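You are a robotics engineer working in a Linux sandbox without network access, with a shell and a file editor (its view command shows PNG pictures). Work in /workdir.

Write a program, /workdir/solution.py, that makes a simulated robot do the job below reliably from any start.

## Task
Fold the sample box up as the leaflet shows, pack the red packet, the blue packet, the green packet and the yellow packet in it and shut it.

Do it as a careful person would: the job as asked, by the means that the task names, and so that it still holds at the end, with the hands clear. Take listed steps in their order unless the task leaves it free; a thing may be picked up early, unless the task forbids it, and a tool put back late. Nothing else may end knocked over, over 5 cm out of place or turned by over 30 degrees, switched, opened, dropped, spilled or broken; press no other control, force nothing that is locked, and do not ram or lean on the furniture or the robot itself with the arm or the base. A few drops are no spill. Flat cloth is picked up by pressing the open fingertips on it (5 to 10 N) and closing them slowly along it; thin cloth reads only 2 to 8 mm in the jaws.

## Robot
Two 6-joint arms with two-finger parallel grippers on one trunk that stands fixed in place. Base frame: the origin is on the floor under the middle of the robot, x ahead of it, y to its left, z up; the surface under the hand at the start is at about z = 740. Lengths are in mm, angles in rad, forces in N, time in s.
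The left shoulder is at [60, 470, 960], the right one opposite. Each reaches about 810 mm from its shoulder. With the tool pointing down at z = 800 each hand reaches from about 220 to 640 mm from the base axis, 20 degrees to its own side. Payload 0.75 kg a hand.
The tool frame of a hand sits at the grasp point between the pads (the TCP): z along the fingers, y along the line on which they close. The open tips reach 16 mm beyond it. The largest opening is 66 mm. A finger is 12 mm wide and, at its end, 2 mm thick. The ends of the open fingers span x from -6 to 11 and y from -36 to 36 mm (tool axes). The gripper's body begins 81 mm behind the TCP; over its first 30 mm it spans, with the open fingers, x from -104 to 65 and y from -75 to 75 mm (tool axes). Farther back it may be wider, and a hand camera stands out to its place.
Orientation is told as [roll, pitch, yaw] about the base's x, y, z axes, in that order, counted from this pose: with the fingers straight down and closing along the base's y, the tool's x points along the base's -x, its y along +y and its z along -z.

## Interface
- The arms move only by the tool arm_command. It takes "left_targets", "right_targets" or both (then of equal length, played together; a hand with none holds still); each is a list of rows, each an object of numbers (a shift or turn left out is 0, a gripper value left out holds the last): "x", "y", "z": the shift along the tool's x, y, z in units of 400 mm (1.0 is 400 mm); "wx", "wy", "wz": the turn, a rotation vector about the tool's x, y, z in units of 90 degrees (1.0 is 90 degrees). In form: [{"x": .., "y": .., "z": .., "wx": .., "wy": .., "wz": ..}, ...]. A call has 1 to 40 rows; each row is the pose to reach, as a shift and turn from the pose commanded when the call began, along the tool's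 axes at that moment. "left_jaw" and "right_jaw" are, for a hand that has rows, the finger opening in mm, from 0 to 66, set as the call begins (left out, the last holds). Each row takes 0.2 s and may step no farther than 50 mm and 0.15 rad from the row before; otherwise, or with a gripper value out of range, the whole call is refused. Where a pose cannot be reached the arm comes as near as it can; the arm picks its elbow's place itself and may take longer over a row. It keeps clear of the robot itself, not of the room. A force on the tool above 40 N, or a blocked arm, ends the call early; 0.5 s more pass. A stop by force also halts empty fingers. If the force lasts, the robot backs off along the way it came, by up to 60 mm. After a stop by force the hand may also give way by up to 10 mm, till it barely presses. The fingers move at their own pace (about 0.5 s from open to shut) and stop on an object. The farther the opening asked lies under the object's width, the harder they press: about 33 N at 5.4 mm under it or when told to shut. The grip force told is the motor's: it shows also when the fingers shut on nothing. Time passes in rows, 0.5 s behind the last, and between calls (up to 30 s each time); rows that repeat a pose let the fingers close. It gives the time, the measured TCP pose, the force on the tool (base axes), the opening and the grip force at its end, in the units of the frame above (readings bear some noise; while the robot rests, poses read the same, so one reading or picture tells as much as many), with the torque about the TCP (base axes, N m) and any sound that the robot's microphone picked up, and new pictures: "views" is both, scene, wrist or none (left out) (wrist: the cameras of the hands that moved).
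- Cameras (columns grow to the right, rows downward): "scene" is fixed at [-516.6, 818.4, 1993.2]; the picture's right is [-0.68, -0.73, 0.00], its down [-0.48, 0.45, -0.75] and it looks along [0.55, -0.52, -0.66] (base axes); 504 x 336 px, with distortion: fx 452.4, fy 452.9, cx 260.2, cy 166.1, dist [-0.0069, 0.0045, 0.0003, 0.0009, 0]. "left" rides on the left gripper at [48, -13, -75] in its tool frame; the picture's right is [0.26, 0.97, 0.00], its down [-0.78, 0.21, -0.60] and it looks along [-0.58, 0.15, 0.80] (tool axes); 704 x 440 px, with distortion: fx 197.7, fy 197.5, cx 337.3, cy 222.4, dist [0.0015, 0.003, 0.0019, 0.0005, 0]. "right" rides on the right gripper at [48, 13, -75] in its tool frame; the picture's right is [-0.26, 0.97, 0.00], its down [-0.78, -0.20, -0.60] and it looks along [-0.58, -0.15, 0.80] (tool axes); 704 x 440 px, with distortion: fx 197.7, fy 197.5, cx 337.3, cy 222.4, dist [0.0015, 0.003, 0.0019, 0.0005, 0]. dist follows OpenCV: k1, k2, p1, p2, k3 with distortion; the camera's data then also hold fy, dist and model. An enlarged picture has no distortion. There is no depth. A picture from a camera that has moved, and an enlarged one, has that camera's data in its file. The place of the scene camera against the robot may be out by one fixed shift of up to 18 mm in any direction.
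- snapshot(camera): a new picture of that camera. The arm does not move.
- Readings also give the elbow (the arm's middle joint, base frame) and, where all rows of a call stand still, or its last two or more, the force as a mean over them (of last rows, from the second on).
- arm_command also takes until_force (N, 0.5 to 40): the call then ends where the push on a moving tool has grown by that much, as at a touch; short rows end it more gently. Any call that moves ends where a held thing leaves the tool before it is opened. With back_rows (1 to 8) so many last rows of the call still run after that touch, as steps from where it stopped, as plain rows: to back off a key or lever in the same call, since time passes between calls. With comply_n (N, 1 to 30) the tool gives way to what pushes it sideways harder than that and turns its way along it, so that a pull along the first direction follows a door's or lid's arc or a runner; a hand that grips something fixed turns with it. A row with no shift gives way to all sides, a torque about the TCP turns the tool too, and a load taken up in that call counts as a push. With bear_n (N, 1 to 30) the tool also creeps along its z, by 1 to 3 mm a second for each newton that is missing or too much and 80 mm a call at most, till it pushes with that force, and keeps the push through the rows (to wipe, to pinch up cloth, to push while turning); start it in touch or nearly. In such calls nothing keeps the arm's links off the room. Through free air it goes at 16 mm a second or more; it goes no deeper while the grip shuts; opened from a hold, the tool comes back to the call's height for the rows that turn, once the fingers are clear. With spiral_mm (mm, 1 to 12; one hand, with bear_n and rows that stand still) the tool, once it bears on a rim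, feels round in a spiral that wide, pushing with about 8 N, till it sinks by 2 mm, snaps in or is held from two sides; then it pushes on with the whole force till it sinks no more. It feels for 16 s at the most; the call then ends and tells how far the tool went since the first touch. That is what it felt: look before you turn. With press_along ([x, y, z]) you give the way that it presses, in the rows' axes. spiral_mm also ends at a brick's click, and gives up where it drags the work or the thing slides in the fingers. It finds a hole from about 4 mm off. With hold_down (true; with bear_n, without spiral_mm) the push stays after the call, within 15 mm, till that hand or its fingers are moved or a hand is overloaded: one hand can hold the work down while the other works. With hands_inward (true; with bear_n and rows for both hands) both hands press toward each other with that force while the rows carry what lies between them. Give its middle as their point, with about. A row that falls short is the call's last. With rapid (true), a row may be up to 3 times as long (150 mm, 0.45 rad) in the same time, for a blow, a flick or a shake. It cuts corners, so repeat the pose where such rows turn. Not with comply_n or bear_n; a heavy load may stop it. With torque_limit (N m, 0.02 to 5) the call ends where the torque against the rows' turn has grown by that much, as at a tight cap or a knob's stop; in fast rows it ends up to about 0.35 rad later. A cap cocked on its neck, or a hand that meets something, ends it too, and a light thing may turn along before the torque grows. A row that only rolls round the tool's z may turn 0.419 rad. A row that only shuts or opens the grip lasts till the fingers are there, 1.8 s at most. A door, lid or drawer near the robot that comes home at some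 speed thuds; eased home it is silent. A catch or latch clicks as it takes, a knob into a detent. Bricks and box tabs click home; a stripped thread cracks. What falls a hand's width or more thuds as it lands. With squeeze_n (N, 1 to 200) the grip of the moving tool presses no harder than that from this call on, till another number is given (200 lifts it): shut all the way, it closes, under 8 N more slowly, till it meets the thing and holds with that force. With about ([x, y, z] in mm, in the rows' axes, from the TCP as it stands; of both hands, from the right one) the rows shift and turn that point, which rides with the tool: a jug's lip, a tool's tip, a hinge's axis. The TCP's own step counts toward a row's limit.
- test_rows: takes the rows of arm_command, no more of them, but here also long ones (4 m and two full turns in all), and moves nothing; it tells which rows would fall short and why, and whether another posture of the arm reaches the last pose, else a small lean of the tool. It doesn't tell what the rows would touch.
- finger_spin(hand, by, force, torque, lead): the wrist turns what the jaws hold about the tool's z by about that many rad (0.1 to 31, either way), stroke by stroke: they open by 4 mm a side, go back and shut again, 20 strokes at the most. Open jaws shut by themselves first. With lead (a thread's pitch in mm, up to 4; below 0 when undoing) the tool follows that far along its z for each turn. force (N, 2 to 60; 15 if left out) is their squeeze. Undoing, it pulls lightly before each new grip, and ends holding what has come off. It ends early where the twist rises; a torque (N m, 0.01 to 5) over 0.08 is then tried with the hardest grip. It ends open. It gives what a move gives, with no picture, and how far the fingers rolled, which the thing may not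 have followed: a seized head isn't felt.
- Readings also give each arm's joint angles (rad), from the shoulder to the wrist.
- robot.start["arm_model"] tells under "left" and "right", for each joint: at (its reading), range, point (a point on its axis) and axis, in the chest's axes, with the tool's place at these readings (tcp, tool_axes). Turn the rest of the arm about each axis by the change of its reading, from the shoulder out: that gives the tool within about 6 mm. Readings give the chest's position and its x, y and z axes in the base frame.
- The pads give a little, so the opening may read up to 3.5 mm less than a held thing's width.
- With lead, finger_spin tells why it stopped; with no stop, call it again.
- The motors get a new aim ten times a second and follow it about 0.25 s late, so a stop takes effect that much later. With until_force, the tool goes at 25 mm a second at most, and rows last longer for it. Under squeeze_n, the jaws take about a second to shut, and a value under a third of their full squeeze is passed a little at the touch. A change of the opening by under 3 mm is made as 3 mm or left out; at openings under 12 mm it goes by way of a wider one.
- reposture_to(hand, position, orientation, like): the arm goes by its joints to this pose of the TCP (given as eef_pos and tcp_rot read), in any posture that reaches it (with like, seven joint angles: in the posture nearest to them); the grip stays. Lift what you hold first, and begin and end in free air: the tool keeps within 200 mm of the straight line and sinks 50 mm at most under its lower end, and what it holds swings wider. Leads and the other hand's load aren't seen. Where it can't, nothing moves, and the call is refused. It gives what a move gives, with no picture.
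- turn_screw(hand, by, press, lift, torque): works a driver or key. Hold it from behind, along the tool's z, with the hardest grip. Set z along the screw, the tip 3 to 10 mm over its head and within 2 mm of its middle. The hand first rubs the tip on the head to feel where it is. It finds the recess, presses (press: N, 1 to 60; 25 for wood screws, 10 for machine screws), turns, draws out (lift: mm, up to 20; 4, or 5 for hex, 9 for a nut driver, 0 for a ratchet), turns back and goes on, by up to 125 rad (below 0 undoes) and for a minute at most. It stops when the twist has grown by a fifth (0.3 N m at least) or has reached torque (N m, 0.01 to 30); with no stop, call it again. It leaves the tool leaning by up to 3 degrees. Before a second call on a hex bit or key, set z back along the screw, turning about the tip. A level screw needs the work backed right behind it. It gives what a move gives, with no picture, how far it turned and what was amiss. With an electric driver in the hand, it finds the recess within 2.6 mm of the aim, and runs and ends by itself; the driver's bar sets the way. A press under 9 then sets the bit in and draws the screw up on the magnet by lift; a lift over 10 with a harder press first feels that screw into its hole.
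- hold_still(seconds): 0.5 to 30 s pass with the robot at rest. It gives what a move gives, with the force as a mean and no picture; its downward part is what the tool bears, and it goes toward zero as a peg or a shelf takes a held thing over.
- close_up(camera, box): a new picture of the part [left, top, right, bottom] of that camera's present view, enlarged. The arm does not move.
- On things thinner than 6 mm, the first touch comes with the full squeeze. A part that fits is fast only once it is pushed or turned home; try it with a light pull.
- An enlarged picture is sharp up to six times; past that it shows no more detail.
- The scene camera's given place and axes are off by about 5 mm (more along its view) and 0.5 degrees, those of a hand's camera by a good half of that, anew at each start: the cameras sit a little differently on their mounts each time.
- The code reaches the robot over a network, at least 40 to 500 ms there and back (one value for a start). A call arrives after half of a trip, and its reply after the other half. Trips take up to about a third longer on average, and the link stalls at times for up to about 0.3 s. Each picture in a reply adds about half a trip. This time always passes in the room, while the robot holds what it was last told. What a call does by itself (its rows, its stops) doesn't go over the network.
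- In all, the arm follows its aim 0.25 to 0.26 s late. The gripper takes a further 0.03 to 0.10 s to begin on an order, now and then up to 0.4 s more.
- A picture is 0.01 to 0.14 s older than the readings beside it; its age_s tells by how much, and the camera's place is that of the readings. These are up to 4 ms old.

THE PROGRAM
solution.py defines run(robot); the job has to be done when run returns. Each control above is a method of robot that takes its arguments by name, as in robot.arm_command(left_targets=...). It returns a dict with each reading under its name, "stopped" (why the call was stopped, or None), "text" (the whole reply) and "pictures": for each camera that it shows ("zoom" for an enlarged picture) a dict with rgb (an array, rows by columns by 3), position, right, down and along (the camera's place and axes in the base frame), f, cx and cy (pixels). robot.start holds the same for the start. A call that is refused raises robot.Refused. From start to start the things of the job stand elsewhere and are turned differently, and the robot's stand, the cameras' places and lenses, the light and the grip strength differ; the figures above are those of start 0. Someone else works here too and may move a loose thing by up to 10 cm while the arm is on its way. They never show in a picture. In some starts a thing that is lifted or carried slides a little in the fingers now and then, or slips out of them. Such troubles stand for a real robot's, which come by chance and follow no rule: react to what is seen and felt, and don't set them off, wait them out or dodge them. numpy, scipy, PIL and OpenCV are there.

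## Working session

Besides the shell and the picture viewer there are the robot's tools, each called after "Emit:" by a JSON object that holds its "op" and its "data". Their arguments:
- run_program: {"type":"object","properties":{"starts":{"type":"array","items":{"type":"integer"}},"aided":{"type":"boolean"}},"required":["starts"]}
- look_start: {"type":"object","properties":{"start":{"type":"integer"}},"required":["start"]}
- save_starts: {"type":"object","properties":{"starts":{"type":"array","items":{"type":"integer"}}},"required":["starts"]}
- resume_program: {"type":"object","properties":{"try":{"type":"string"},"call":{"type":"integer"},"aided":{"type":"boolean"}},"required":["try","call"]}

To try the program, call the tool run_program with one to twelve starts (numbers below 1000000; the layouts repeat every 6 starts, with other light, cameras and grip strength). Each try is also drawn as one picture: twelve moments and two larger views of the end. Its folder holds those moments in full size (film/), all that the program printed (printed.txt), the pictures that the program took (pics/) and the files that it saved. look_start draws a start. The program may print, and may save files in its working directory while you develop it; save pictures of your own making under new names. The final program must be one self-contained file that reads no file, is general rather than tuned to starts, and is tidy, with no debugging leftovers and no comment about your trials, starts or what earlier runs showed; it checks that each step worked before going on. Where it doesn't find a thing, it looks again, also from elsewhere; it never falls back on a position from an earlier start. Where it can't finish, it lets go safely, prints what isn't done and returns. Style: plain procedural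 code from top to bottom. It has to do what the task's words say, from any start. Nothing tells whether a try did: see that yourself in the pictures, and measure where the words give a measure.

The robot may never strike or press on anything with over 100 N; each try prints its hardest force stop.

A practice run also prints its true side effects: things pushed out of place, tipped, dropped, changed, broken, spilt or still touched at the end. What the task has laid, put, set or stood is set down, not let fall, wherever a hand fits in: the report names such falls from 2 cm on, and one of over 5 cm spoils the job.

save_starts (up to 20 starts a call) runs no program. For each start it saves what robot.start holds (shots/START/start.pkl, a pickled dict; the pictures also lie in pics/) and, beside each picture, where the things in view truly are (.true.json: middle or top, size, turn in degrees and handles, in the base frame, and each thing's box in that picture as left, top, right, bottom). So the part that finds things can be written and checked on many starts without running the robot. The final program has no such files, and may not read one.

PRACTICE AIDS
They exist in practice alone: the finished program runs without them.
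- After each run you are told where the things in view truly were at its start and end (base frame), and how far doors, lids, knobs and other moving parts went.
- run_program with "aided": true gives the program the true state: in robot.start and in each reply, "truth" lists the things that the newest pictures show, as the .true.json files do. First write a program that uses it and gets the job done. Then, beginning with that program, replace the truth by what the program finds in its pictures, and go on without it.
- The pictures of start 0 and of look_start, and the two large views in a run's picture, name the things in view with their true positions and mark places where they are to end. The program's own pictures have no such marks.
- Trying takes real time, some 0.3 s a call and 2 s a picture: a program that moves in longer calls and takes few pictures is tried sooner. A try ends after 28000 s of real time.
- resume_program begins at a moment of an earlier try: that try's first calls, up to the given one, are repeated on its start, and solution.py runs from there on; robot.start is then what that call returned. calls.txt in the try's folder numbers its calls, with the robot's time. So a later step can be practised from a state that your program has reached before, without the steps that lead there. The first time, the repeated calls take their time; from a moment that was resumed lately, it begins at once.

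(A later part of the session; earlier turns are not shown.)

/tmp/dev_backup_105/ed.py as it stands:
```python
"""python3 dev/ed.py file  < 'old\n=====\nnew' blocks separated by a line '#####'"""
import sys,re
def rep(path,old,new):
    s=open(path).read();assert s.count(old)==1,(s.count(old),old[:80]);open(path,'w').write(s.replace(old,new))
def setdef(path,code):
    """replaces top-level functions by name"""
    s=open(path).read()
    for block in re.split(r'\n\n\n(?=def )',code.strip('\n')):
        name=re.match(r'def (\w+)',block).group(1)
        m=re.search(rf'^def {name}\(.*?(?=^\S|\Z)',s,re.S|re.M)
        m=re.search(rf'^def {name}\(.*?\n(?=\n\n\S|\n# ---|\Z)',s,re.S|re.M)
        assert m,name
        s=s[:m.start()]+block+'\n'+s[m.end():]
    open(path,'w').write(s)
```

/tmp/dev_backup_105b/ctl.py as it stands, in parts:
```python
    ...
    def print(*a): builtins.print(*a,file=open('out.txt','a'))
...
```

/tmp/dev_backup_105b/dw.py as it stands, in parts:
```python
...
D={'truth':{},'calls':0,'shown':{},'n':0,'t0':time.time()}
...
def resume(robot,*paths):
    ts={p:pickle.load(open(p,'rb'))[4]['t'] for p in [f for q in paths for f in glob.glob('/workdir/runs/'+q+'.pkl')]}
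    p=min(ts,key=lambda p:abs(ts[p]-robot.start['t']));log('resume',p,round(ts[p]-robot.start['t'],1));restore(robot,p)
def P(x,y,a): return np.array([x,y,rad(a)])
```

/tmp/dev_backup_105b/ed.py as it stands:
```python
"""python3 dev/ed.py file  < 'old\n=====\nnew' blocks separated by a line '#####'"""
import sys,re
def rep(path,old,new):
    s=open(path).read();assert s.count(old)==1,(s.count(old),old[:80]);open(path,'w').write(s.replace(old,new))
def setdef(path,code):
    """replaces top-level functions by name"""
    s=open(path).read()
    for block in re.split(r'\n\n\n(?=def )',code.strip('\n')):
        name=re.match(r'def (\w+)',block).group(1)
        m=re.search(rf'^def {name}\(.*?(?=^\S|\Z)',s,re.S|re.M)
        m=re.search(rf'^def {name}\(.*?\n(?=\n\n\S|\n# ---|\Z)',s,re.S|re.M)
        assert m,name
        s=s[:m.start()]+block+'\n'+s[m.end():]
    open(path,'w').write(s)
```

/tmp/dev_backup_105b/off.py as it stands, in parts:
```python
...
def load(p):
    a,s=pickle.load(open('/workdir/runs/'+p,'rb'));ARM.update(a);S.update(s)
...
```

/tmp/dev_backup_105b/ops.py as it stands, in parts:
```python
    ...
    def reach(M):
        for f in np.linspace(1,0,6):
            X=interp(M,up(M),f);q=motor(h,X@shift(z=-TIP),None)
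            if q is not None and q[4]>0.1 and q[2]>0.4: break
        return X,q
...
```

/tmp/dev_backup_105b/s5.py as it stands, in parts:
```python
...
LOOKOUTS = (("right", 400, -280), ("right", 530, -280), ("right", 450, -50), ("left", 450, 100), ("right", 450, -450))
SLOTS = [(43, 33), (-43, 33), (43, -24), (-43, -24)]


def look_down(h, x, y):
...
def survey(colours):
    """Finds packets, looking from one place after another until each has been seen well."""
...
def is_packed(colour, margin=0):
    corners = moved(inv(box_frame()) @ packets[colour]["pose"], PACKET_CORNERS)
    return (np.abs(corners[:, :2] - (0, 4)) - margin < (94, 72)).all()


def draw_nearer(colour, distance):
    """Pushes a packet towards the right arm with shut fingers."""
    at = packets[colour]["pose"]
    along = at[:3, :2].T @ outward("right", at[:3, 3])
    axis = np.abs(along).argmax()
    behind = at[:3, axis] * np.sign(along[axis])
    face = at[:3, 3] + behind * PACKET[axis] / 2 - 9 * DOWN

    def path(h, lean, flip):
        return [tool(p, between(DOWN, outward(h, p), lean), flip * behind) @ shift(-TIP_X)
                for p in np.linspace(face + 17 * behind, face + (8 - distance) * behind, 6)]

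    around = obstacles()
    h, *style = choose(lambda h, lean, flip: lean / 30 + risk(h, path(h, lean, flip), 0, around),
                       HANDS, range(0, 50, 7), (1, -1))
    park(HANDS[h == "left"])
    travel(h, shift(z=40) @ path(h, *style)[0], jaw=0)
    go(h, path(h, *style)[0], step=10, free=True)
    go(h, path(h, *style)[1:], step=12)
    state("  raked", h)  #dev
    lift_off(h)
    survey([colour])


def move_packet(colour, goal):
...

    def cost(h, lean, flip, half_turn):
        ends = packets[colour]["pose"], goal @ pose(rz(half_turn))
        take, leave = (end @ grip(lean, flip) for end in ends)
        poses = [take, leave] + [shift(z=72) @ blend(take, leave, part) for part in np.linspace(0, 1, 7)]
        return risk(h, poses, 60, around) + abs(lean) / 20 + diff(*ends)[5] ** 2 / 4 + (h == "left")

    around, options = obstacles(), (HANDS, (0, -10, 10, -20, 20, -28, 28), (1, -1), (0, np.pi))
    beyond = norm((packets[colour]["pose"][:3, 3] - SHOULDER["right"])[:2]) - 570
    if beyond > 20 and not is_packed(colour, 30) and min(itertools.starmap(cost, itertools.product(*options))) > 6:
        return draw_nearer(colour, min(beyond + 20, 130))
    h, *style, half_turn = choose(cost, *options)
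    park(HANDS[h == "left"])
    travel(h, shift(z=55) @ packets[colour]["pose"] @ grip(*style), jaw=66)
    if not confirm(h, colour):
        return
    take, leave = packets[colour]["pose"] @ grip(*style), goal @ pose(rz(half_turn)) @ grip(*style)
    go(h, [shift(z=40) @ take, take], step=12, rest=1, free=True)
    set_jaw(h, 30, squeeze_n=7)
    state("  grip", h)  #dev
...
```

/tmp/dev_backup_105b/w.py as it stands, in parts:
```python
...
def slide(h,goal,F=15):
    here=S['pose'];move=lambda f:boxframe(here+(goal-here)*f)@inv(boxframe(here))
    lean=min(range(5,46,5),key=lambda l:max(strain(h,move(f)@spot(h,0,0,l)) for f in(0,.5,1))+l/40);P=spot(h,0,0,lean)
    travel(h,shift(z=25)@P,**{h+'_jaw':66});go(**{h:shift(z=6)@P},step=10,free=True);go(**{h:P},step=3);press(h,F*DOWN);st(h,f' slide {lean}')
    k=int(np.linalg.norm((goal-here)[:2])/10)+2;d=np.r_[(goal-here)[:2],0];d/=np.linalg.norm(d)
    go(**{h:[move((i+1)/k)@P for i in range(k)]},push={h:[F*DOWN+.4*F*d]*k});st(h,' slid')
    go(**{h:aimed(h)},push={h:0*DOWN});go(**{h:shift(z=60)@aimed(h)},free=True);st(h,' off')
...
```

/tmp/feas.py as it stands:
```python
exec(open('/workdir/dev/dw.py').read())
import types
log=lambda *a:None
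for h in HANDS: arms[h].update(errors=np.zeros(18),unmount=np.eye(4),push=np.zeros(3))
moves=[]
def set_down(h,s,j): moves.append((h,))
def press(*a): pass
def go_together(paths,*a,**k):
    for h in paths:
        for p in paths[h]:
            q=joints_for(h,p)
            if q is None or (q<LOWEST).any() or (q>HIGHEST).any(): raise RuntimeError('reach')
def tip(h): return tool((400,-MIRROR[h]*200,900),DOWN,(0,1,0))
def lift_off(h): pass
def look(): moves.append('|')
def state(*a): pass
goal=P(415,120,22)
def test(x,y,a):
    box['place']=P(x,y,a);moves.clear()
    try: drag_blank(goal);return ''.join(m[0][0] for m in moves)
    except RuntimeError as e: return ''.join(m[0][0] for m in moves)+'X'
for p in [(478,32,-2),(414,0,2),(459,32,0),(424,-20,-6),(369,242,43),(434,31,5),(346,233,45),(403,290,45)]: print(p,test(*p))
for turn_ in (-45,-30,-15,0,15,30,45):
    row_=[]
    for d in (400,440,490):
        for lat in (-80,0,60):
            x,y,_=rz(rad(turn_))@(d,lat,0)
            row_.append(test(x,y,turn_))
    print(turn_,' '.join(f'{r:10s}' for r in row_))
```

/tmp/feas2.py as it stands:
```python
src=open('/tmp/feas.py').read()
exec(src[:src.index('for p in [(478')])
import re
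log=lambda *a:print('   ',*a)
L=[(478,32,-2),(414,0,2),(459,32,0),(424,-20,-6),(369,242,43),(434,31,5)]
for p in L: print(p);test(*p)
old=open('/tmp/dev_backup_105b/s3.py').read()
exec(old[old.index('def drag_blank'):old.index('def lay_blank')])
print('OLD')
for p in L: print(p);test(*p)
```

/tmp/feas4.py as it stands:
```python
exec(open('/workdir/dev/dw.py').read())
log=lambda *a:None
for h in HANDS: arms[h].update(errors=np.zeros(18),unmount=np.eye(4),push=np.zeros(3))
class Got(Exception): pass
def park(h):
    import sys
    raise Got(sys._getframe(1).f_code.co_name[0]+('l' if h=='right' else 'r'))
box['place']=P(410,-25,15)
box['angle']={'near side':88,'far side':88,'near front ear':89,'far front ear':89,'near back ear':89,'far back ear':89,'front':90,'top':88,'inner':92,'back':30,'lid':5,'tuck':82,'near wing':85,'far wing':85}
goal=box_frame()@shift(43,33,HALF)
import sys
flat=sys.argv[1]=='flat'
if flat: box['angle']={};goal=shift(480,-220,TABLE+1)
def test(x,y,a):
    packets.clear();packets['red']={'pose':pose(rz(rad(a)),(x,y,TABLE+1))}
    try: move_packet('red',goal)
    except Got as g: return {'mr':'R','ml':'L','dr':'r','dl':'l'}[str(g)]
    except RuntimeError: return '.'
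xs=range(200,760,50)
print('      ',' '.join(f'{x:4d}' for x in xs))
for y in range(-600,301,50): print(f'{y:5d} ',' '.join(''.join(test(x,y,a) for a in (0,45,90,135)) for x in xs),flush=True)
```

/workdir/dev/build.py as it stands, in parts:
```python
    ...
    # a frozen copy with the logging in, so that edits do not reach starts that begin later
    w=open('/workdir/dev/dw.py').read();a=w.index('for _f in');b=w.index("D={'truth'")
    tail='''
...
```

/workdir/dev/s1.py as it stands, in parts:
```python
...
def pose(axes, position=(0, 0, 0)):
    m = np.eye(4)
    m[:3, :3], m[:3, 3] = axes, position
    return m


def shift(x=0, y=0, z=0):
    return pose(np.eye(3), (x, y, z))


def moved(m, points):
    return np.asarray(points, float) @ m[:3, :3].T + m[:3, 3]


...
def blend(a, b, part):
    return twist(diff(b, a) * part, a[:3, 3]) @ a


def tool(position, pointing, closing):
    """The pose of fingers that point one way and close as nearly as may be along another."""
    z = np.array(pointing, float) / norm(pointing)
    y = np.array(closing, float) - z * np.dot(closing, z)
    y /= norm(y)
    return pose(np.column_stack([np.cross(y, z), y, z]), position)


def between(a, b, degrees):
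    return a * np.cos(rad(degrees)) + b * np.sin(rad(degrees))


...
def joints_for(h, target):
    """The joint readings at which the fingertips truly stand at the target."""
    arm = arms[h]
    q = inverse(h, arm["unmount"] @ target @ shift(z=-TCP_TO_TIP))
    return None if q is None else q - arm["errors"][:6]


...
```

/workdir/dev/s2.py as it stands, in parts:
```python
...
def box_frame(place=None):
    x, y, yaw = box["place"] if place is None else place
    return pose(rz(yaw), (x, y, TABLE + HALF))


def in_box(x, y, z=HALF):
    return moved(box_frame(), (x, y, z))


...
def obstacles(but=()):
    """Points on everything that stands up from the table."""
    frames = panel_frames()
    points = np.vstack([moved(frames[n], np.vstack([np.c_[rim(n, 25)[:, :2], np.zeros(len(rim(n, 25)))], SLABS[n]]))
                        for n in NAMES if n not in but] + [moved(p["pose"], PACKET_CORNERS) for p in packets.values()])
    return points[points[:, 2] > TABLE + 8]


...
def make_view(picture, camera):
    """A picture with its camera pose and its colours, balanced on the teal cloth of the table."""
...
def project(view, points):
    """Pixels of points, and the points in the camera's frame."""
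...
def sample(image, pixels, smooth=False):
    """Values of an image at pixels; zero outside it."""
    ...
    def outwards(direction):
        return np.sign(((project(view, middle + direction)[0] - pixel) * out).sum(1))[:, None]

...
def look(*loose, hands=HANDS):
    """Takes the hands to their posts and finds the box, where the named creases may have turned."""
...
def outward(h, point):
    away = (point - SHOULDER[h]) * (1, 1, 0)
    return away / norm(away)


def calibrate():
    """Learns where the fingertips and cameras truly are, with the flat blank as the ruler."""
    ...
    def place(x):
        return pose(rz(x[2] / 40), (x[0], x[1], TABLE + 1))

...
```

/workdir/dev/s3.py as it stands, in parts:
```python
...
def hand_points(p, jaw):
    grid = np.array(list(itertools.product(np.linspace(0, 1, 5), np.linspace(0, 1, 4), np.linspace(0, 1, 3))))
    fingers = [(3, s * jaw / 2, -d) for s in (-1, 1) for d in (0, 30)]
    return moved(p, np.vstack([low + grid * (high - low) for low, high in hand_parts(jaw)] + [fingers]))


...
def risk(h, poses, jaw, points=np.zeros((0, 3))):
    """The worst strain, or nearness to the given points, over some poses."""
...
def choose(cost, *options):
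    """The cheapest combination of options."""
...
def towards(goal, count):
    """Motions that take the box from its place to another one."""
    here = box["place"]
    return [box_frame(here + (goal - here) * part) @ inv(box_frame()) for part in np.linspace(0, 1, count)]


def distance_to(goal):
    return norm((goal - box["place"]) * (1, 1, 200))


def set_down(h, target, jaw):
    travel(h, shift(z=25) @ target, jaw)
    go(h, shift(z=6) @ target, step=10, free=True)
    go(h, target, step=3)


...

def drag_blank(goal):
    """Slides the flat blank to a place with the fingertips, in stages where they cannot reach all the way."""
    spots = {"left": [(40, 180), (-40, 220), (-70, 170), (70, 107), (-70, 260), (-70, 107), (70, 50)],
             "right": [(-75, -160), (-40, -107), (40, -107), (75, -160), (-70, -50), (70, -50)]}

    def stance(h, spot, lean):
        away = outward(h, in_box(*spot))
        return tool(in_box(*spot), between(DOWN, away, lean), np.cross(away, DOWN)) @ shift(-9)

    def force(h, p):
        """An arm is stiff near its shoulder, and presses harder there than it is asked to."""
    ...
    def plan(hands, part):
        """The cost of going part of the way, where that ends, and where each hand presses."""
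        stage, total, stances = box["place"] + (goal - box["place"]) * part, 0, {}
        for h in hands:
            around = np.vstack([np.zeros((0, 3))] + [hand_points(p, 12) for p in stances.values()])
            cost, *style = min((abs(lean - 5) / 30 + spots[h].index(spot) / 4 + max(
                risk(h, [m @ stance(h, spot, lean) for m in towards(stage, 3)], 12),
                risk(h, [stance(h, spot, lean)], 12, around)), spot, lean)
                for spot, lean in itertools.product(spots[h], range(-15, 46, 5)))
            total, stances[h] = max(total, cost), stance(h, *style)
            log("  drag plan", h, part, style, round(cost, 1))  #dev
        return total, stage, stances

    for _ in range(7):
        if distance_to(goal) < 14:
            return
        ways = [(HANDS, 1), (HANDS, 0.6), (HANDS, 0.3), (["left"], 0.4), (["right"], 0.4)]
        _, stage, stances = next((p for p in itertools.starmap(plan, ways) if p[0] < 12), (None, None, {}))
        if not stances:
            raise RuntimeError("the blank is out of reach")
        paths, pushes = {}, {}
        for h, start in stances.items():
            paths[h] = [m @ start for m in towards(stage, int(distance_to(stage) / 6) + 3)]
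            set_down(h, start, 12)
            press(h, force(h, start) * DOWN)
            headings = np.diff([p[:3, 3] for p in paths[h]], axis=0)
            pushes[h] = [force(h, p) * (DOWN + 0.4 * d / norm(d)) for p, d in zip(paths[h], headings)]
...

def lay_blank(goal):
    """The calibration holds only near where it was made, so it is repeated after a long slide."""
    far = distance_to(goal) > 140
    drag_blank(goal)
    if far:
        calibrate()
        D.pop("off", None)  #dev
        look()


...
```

```bash
cd /workdir && python3 - <<'EOF'
import sys
sys.path.insert(0,'/workdir/dev')
from ed import *
setdef('/workdir/dev/s5.py','''def draw_nearer(colour, distance):
    """Slides a packet towards the right arm with a fingertip on its top."""
    top, around = moved(packets[colour]["pose"], (0, 0, PACKET[2])), obstacles()
    pull = -outward("right", top)

    def path(h, lean):
        return [shift(*pull * d) @ leaning(h, top - 8 * outward(h, top), lean) for d in np.linspace(0, distance, 14)]

    h, lean = choose(lambda h, lean: lean / 30 + risk(h, path(h, lean), 12, around), HANDS, range(5, 56, 5))
    park(HANDS[h == "left"])
    set_down(h, path(h, lean)[0], 12)
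    press(h, 6 * DOWN)
    go(h, path(h, lean)[1:], push=6 * (DOWN + 0.4 * pull), rest=1)
    state("  raked", h)  #dev
    go(h, tip(h), push=2 * DOWN)
    lift_off(h)
    survey([colour])
''')
rep('/workdir/dev/s3.py','''    def stance(h, spot, lean):
        away = outward(h, in_box(*spot))
        return tool(in_box(*spot), between(DOWN, away, lean), np.cross(away, DOWN)) @ shift(-9)

''','')
rep('/workdir/dev/s3.py','''def drag_blank(goal):''','''def leaning(h, point, lean):
    """The pose that has the corner of the fingertips on a point, with the fingers pointing down and outwards."""
    away = outward(h, point)
    return tool(point, between(DOWN, away, lean), np.cross(away, DOWN)) @ shift(-9)


def drag_blank(goal):''')
rep('/workdir/dev/s3.py','''        stage, total, stances = box["place"] + (goal - box["place"]) * part, 0, {}
        for h in hands:
            around = np.vstack([np.zeros((0, 3))] + [hand_points(p, 12) for p in stances.values()])
            cost, *style = min((abs(lean - 5) / 30 + spots[h].index(spot) / 4 + max(
                risk(h, [m @ stance(h, spot, lean) for m in towards(stage, 3)], 12),
                risk(h, [stance(h, spot, lean)], 12, around)), spot, lean)
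                for spot, lean in itertools.product(spots[h], range(-15, 46, 5)))
            total, stances[h] = max(total, cost), stance(h, *style)
            log("  drag plan", h, part, style, round(cost, 1))  #dev
        return total, stage, stances
''','''        stage, stances, other_hand = box["place"] + (goal - box["place"]) * part, {}, np.zeros((0, 3))

        def cost(spot, lean):
            p = leaning(h, in_box(*spot), lean)
            return abs(lean - 5) / 30 + spots[h].index(spot) / 4 + max(
                risk(h, [p], 12, other_hand), risk(h, [m @ p for m in towards(stage, 3)], 12))

        for h in hands:
            spot, lean = min(itertools.product(spots[h], range(-15, 46, 5)), key=lambda o: cost(*o))
            log("  drag plan", h, part, spot, lean, round(cost(spot, lean), 1))  #dev
            if cost(spot, lean) > 12:
                return None
            stances[h] = leaning(h, in_box(*spot), lean)
            other_hand = hand_points(stances[h], 12)
        return stage, stances
''')
rep('/workdir/dev/s3.py','''"""The cost of going part of the way, where that ends, and where each hand presses."""''','''"""Where part of the way ends and where each hand presses for it; None when they cannot reach."""''')
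rep('/workdir/dev/s3.py','''        _, stage, stances = next((p for p in itertools.starmap(plan, ways) if p[0] < 12), (None, None, {}))
''','''        stage, stances = next(filter(None, itertools.starmap(plan, ways)), (None, None))
''')
EOF
python3 /tmp/feas2.py | head -18; python3 /tmp/feas.py; sed -i 's/range(200,760,50)/range(300,860,50)/' /tmp/feas4.py; (python3 /tmp/feas4.py flat > /tmp/f4a.txt &  python3 /tmp/feas4.py up > /tmp/f4b.txt; wait); cat /tmp/f4a.txt /tmp/f4b.txt
```

```text
(478, 32, -2)
      drag plan left 1 (40, 180) 5 0.0
      drag plan right 1 (-75, -160) 5 0.0
(414, 0, 2)
      drag plan left 1 (40, 180) 5 0.0
      drag plan right 1 (-75, -160) 5 0.0
(459, 32, 0)
      drag plan left 1 (40, 180) 5 0.0
      drag plan right 1 (-75, -160) 5 0.0
(424, -20, -6)
      drag plan left 1 (40, 180) 5 0.0
      drag plan right 1 (-75, -160) 5 0.0
(369, 242, 43)
      drag plan left 1 (40, 180) -5 0.4
      drag plan right 1 (-75, -160) 25 1.3
(434, 31, 5)
      drag plan left 1 (40, 180) 5 0.0
      drag plan right 1 (-75, -160) 5 0.0
(478, 32, -2) lr|
(414, 0, 2) lr|
(459, 32, 0) lr|
(424, -20, -6) lr|
(369, 242, 43) lr|
(434, 31, 5) lr|
(346, 233, 45) lr|
(403, 290, 45) l|lr|
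-45 lr|lr|     lr|lr|     lr|lr|     r|lr|lr|   lr|lr|     lr|lr|     r|lr|      r|lr|      lr|lr|    
-30 lr|lr|     lr|lr|     lr|        lr|lr|     lr|        lr|        lr|lr|     lr|        lr|       
-15 lr|        lr|        lr|        lr|        lr|        lr|        lr|        lr|        lr|       
0 lr|        lr|        lr|        lr|        lr|        lr|        lr|        lr|        lr|       
15 lr|        lr|        lr|        lr|        lr|        lr|        lr|        lr|        lr|       
30 lr|        lr|        lr|        lr|        lr|        lr|        lr|        lr|        lr|lr|    
45 lr|        lr|        lr|        lr|        lr|lr|     l|lr|      l|lr|      l|lr|      l|lr|     
        300  350  400  450  500  550  600  650  700  750  800  850
 -600  RRRR RRRR RRRR RRRR RRRR RRRR RRRR RRrR RrrR .... .... ....
 -550  RRRR RRRR RRRR RRRR RRRR RRRR RRRR RRRR RrrR rrrr .... ....
 -500  RRRR RRRR RRRR RRRR RRRR RRRR RRRR RRRR RRrR rrrr .... ....
 -450  RRRR RRRR RRRR RRRR RRRR RRRR RRRR RRRR RRrR rrrr .... ....
 -400  RRRR RRRR RRRR RRRR RRRR RRRR RRRR RRRR RRrR rrrr .... ....
 -350  RRRR RRRR RRRR RRRR RRRR RRRR RRRR RRrR RRrr .... .... ....
 -300  RRRR RRRR RRRR RRRR RRRR RRRR RRRR RRrR RRrr .... .... ....
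 -250  RRRR RRRR RRRR RRRR RRRR RRRR RRRR RRrr Rrrr .... .... ....
 -200  RRRR RRRR RRRR RRRR RRRR RRRR RRRR RRrr rrrr .... .... ....
 -150  RRRR RRRR RRRR RRRR RRRR RRRR RRRr RRrr .... .... .... ....
 -100  RRRR RRRR RRRR RRRR RRRR RRRr RRrr rrrr .... .... .... ....
  -50  RRRR RRRR RRRR RRRR RRR. RRRr rRrr .... .... .... .... ....
    0  RRRR RRRR RRRR RRR. RRRl lRll llll .... .... .... .... ....
   50  RRRR RRRR RRRl .RRl lRll llll llll llll .... .... .... ....
  100  lRRl lRRl lRRl llll llll llll llll llll llll .... .... ....
  150  ..R. llll llll llll llll llll llll llll llll .... .... ....
  200  .... llll llll llll llll llll llll llll llll .... .... ....
  250  .... llll llll llll llll llll llll llll llll llll .... ....
  300  .... llll llll llll llll llll llll llll llll llll .... ....
        300  350  400  450  500  550  600  650  700  750  800  850
 -600  RRRR RRRR RRRR RRRR RRRR RRRR RRRR RRrR RrrR .... .... ....
 -550  RRRR RRRR RRRR RRRR RRRR RRRR RRRR RRRR RrrR rrrr .... ....
 -500  RRRR RRRR RRRR .RRR RRRR RRRR RRRR RRRR RRrR rrrr .... ....
 -450  RRRR RRRR RRRR RRRR RRRR RRRR RRRR RRrR RRrR rrrr .... ....
 -400  RRRR RRRR RRRR RRRR RRRR RRRR RRRR RRRR RRrR rrrr .... ....
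 -350  RRRR RRRR RRRR RRRR RRRR RRRR RRRR RRrR RRrr .... .... ....
 -300  RRRR RRRR RRRR RRRR RRRR RRRR RRRR RRrR RRrr .... .... ....
 -250  RRRR RRRR RRRR RRRR RRRR RRRR RRRR RRrr Rrrr .... .... ....
 -200  RRRR RRRR RRRR RRRR RRRR RRRR RRRR RRrr rrrr .... .... ....
 -150  RRRR RRRR RRRR RRRR RRRR RRRR RRRr rRrr .... .... .... ....
 -100  RRRR RRRR RRRR RRRR RRRR RRRr rRrr rrrr .... .... .... ....
  -50  RRRR RRRR RRRR RRRR RRRL RRRr rrrr .... .... .... .... ....
    0  RLLR RRLR RRRR RRLL RRrL rrrr llll .... .... .... .... ....
   50  RRRR LRLR LRRL LRRL LRrr LllL llll llll .... .... .... ....
  100  rrrr rrRL LLLL LLLr lLll llLl LllL llll llll .... .... ....
  150  .... rrrr ..L. .... .... lLLl LlLL LllL llll .... .... ....
  200  .... .... .... .... .... LLL. LLLL LllL llll .... .... ....
  250  .... .... .... .... L... LLLL LLLL LllL Llll llll .... ....
  300  .... .... .... .... L..L LLLL LLLL LLlL LllL llll .... ....
```

```bash
cd /workdir && cat > /tmp/feas5.py <<'EOF'
import sys
sys.argv=['','up']
src=open('/tmp/feas4.py').read()
exec(src[:src.index('xs=range')])
log=print
print(test(450,-500,0))
packets.clear();packets['red']={'pose':pose(rz(0),(450,-500,TABLE+1))}
def grip(lean, flip):
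    pointing = between(DOWN, np.array([1, 0, 0]), lean)
    return tool((8 * np.sin(rad(lean)), 0, 11), pointing, (0, flip, 0)) @ shift(-TIP_X)
for lean in (0,10,-10):
  for flip in (1,-1):
    take,leave=packets['red']['pose']@grip(lean,flip),goal@grip(lean,flip)
    poses = [take, leave] + [shift(z=72) @ blend(take, leave, part) for part in np.linspace(0, 1, 7)]
    print(lean,flip,[round(float(risk('right',[p],60,obstacles())),1) for p in poses],joints_for('right',take))
log=lambda *a:None
import random
random.seed(1)
from collections import Counter
c=Counter()
for i in range(400):
    x,y,a=random.uniform(290,660),random.uniform(-480,-170),random.uniform(0,180)
    r=test(x,y,a);c[r]+=1
    if r=='.': print(round(x),round(y),round(a))
print(c)
EOF
python3 /tmp/feas5.py
```

```text
  choose move_packet ('left', 0, 1, 0) inf
.
0 1 [0.0, inf, 0.0, 0.0, 0.0, 0.0, 0.0, 0.2, inf] [-0.1  0.5  1.9  0.   0.7 -0.1]
0 -1 [inf, inf, inf, inf, 0.1, 0.0, 0.0, 0.0, inf] [-0.1  0.5  1.9  0.   0.7  3.1]
10 1 [0.2, inf, 0.0, 0.0, 0.0, 0.0, 0.0, 0.0, inf] [-0.1  0.4  2.1  0.   0.5 -0.1]
10 -1 [inf, 1.6, inf, inf, 0.0, 0.0, 0.0, 0.0, 1.4] [-0.1  0.4  2.1  0.   0.4  3. ]
-10 1 [0.0, inf, 0.0, 0.0, 0.0, 0.0, 0.0, 1.3, inf] [-0.1  0.6  1.8 -0.   1.  -0.1]
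-10 -1 [inf, inf, inf, inf, 0.3, 0.0, 0.0, 1.0, inf] [-0.1  0.6  1.8 -0.   1.   3.1]
456 -383 11
404 -404 15
407 -397 9
Counter({'R': 382, 'r': 15, '.': 3})
```

```bash
cd /workdir && python3 - <<'EOF'
import sys
sys.path.insert(0,'/workdir/dev')
from ed import *
rep('/workdir/dev/s5.py','''    beyond = norm((packets[colour]["pose"][:3, 3] - SHOULDER["right"])[:2]) - 570
    if beyond > 20 and not is_packed(colour, 30) and min(itertools.starmap(cost, itertools.product(*options))) > 6:
        return draw_nearer(colour, min(beyond + 20, 130))
''','''    beyond = norm((packets[colour]["pose"][:3, 3] - SHOULDER["right"])[:2]) - EASY_REACH
    awkward = min(itertools.starmap(cost, itertools.product(*options))) > (6 if beyond > 40 else 12)
    if awkward and abs(beyond) > 15 and not is_packed(colour, 30):
        return slide_packet(colour, np.clip(beyond, -100, 130))
''')
rep('/workdir/dev/s5.py','def draw_nearer(colour, distance):','def slide_packet(colour, distance):')
rep('/workdir/dev/s5.py','''"""Slides a packet towards the right arm with a fingertip on its top."""''','''"""Slides a packet towards the right shoulder, or away from it, with a fingertip on its top."""''')
rep('/workdir/dev/s5.py','''    pull = -outward("right", top)

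    def path(h, lean):
        return [shift(*pull * d) @ leaning(h, top - 8 * outward(h, top), lean) for d in np.linspace(0, distance, 14)]
''','''    way = -distance * outward("right", top)

    def path(h, lean):
        return [shift(*way * part) @ leaning(h, top - 8 * outward(h, top), lean) for part in np.linspace(0, 1, 14)]
''')
rep('/workdir/dev/s5.py','push=6 * (DOWN + 0.4 * pull)','push=6 * (DOWN + 0.4 * way / norm(way))')
rep('/workdir/dev/s5.py','''SLOTS = [(43, 33), (-43, 33), (43, -24), (-43, -24)]
''','''SLOTS = [(43, 33), (-43, 33), (43, -24), (-43, -24)]
EASY_REACH = 550  # at this distance from its shoulder a hand can take a packet at any heading
''')
EOF
cat > /tmp/feas5.py <<'EOF'
import sys
k=int(sys.argv[1])
sys.argv=['','up']
src=open('/tmp/feas4.py').read().replace("'dr':'r','dl':'l'","'sr':'r','sl':'l'")
exec(src[:src.index('xs=range')])
import random
random.seed(k)
from collections import Counter
c=Counter()
goal=box_frame()@shift(*SLOTS[k],HALF)
for i in range(700):
    x,y,a=random.uniform(290,660),random.uniform(-480,-170),random.choice([random.uniform(0,180),random.gauss(0,20)])
    r=test(x,y,a);c[r]+=1
    if r=='.': print(k,round(x),round(y),round(a))
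print(k,c)
EOF
for k in 0 1 2 3; do python3 /tmp/feas5.py $k > /tmp/f5_$k.txt & done; wait; cat /tmp/f5_?.txt
```

```text
0 Counter({'R': 690, 'r': 10})
1 Counter({'R': 694, 'r': 6})
2 Counter({'R': 690, 'r': 10})
3 Counter({'R': 693, 'r': 7})
```

```bash
cd /workdir && python3 - <<'EOF'
import sys
sys.path.insert(0,'/workdir/dev')
from ed import *
setdef('/workdir/dev/s3.py','''def lay_blank(goal):
    """Brings the blank to the working place. The calibration is local, so it is repeated after a long slide."""
    middle = moved(box_frame(goal), list(itertools.product((-30, 0, 30), (30, 60, 90), [0])))
    if np.any([sample(view["tone"], project(view, middle)[0]) for view in look()], axis=0).mean() < 0.5:
        raise RuntimeError("the table does not reach to the working place")
    far = distance_to(goal) > 140
    drag_blank(goal)
    if far:
        calibrate()
        D.pop("off", None)  #dev
        look()
''')
EOF
cat > /tmp/tabchk.py <<'EOF'
exec(open('/workdir/dev/dw.py').read())
import re
goal=P(415,120,22)
middle = moved(box_frame(goal), list(itertools.product((-30, 0, 30), (30, 60, 90), [0])))
for d in sorted(glob.glob('/workdir/runs/10[035]_start*')):
    for f in sorted(glob.glob(d+'/k*.pkl')):
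        k=pickle.load(open(f,'rb'))
        if len(k['views'])==2:
            vs=[make_view(*v) for v in k['views']]
            s=[sample(view["tone"], project(view, middle)[0]) for view in vs]
            print(d[-11:],f[-9:],[round(float((x!=0).mean()),2) for x in s],np.any(s,axis=0).mean());break
EOF
python3 /tmp/tabchk.py
cat > solution.py <<'EOF'
exec(open('/workdir/dev/dw.py').read())
src=open('/workdir/dev/s3.py').read()
src=src[src.index('def drag_blank'):src.index('def lay_blank')].replace('for _ in range(7)','for n in range(7)').replace('        stage, stances = next(','        ways=ways[[3,4,2,0,0,0,0][n]:]\n        stage, stances = next(')
exec(src)
@guarded
def run(robot):
    resume(robot,'100_start58/ck_02')
    lay_blank(P(415,120,22))
    log('END')
EOF
```

```text
100_start54 k0039.pkl [0.89, 1.0] 1.0
100_start55 k0039.pkl [1.0, 0.89] 1.0
100_start56 k0039.pkl [1.0, 0.89] 1.0
100_start57 k0039.pkl [1.0, 0.44] 1.0
100_start58 k0041.pkl [1.0, 1.0] 1.0
100_start59 k0040.pkl [1.0, 0.56] 1.0
103_start60 k0039.pkl [0.89, 1.0] 1.0
103_start61 k0039.pkl [1.0, 0.89] 1.0
103_start62 k0039.pkl [1.0, 1.0] 1.0
103_start63 k0039.pkl [1.0, 0.56] 1.0
103_start64 k0042.pkl [1.0, 1.0] 1.0
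103_start65 k0040.pkl [1.0, 0.56] 1.0
105_start66 k0039.pkl [1.0, 0.89] 1.0
105_start67 k0039.pkl [1.0, 0.78] 1.0
105_start68 k0039.pkl [1.0, 1.0] 1.0
105_start69 k0039.pkl [1.0, 0.89] 1.0
105_start70 k0042.pkl [1.0, 1.0] 1.0
105_start71 k0039.pkl [1.0, 0.56] 1.0
105_start72 k0039.pkl [0.89, 1.0] 1.0
105_start73 k0039.pkl [1.0, 0.56] 1.0
105_start74 k0039.pkl [1.0, 0.67] 1.0
```

Emit:
{"op": "resume_program", "data": {"try": "100_start58", "call": 129, "aided": true}}

```text
start 58: the program ran to its end; ended at 493 s after 95 calls; force stops 0; side effects: none; picture: runs/108_start58/film.png
truly, at the start (base frame, mm): sample box middle [369.0, 242.0, 741.0], turned 43.0 degrees; red packet middle [400.0, -16.0, 753.0], turned 22.0 degrees; sample box inside top [368.0, 243.0, 743.0], turned 43.0 degrees; blue packet middle [493.0, -61.0, 753.0], turned 70.0 degrees; green packet middle [516.0, 71.0, 753.0], turned 43.0 degrees; yellow packet middle [564.0, 16.0, 753.0], turned 44.0 degrees; sample box right side middle [462.0, 328.0, 741.0], turned to 0.0 degrees (shut 90.0, open 0.0); leaflet middle [546.0, 482.0, 873.0], turned -43.0 degrees; sample box right back ear middle [390.0, 406.0, 741.0], turned to 0.0 degrees (shut 90.0, open 0.0); sample box back wall middle [297.0, 320.0, 741.0], turned to -0.0 degrees (shut 90.0, open 0.0); sample box right front ear middle [535.0, 249.0, 741.0], turned to -0.0 degrees (shut 90.0, open 0.0); sample box front wall middle [442.0, 164.0, 741.0], turned to -0.0 degrees (shut 90.0, open 0.0); sample box wall top middle [461.0, 143.0, 741.0], turned to -0.0 degrees (shut 90.0, open 0.0); sample box right lid wing middle [311.0, 476.0, 741.0], turned to 0.0 degrees (shut 90.0, open 0.0); sample box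 inner wall middle [480.0, 123.0, 741.0], turned to -0.0 degrees (shut 90.0, open 0.0); sample box lid middle [228.0, 395.0, 741.0], turned to 0.0 degrees (shut 90.0, open 0.0)
truly, at the end (base frame, mm): sample box middle [413.0, 121.0, 742.0], turned 23.0 degrees; red packet middle [473.0, -192.0, 753.0], turned 0.0 degrees; sample box inside top [413.0, 122.0, 743.0], turned 23.0 degrees; blue packet middle [538.0, -256.0, 753.0], turned 0.0 degrees; green packet middle [569.0, -192.0, 753.0], turned 1.0 degrees; yellow packet middle [578.0, -121.0, 753.0], turned 0.0 degrees; sample box lid flap middle [294.0, 402.0, 742.0], turned to 0.0 degrees (shut 90.0, open 0.0); sample box inner wall middle [477.0, -29.0, 741.0], turned to 0.1 degrees (shut 90.0, open 0.0); leaflet middle [546.0, 482.0, 873.0], turned -43.0 degrees; sample box wall top middle [466.0, -4.0, 742.0], turned to -0.1 degrees (shut 90.0, open 0.0); sample box lid middle [332.0, 312.0, 741.0], turned to 0.0 degrees (shut 90.0, open 0.0); sample box front wall middle [455.0, 22.0, 742.0], turned to 0.0 degrees (shut 90.0, open 0.0); sample box left front ear middle [339.0, -28.0, 742.0], turned to 0.0 degrees (shut 90.0, open 0.0); sample box right lid wing middle [438.0, 361.0, 742.0], turned to 0.1 degrees (shut 90.0, open 0.0); sample box left lid wing middle [224.0, 270.0, 742.0], turned to 0.1 degrees (shut 90.0, open 0.0); sample box back wall middle [372.0, 219.0, 742.0], turned to -0.0 degrees (shut 90.0, open 0.0)
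truly, parts that move: sample box right side turns from 90 (shut) to 0 (open) degrees: 0 at the start, 0 to 0 on the way, 0 at the end; sample box right back ear turns from 90 (shut) to 0 (open) degrees: 0 at the start, 0 to 0 on the way, 0 at the end; sample box back wall turns from 90 (shut) to 0 (open) degrees: -0 at the start, -0 to -0 on the way, -0 at the end; sample box right front ear turns from 90 (shut) to 0 (open) degrees: -0 at the start, -0 to -0 on the way, 0 at the end; sample box front wall turns from 90 (shut) to 0 (open) degrees: -0 at the start, -0 to -0 on the way, 0 at the end; sample box wall top turns from 90 (shut) to 0 (open) degrees: -0 at the start, -0.1 to -0 on the way, -0.1 at the end; sample box right lid wing turns from 90 (shut) to 0 (open) degrees: 0 at the start, 0 to 0.1 on the way, 0.1 at the end; sample box inner wall turns from 90 (shut) to 0 (open) degrees: -0 at the start, -0 to 0.1 on the way, 0.1 at the end
```

```bash
cd /workdir && cut -c1-220 runs/108_start58/out.txt
```

```text
resume /workdir/runs/100_start58/ck_02.pkl -0.1
look err -0.0,0.0,-0.0  | 0.0 |  box 369,242,43 c132 t294 r176 cpu1
  drag plan left 0.4 (40, 180) -5 0.4
dragged  box 392,200,37 l: e 0,3,-0 F -2,13,25 w12/0 r: e -2,2,2 F 4,1,1 w6/0 t309
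look err -0.4,0.2,0.0  | 0.0 |  box 392,200,37 c143 t319 r197 cpu1
  drag plan right 0.4 (-75, -160) 20 0.6
dragged  box 395,167,34 l: e 0,-1,-0 F 0,-1,-2 w6/0 r: e -0,-4,-0 F 8,5,11 w12/0 t330
look err -0.3,0.5,-0.3  | 0.0 |  box 395,165,34 c155 t339 r214 cpu1
  drag plan left 0.3 (40, 180) 0 0.2
  drag plan right 0.3 (-75, -160) 15 0.3
dragged  box 401,152,30 l: e -2,1,-1 F -5,11,20 w12/0 r: e -2,-2,-1 F 8,6,10 w12/0 t359
look err 0.1,0.3,0.4  | 0.0 |  box 400,152,30 c173 t375 r244 cpu2
  drag plan left 1 (40, 180) 0 0.2
  drag plan right 1 (-75, -160) 10 0.2
dragged  box 413,121,23 l: e -2,0,-1 F -5,9,16 w12/0 r: e -1,-5,-0 F 8,4,9 w12/0 t396
look err -0.0,-0.1,0.2  | 0.0 |  box 413,121,23 c191 t412 r277 cpu2
cal left [0.5 0.7 3.  1.3 0.3 1.4 1.1 0.8] [-8.3 -1.3  8.1 27.5  3.1 -5.1] [-0.3  2.  -1.4] [5.7 1.7 1.9]
cal right [1.3 1.2 0.4 1.  0.9 0.7 1.5 1. ] [ -1.4  -1.3  -0.8  30.8 -47.9   9.8] [ 3.1  0.5 -3.1] [-5.2 -3.7  0.9]
offset [0.7 2.5 0.3]
look err 0.0,0.0,0.0  | 0.01 |  box 413,121,23 c224 t493 r335 cpu5
END
```

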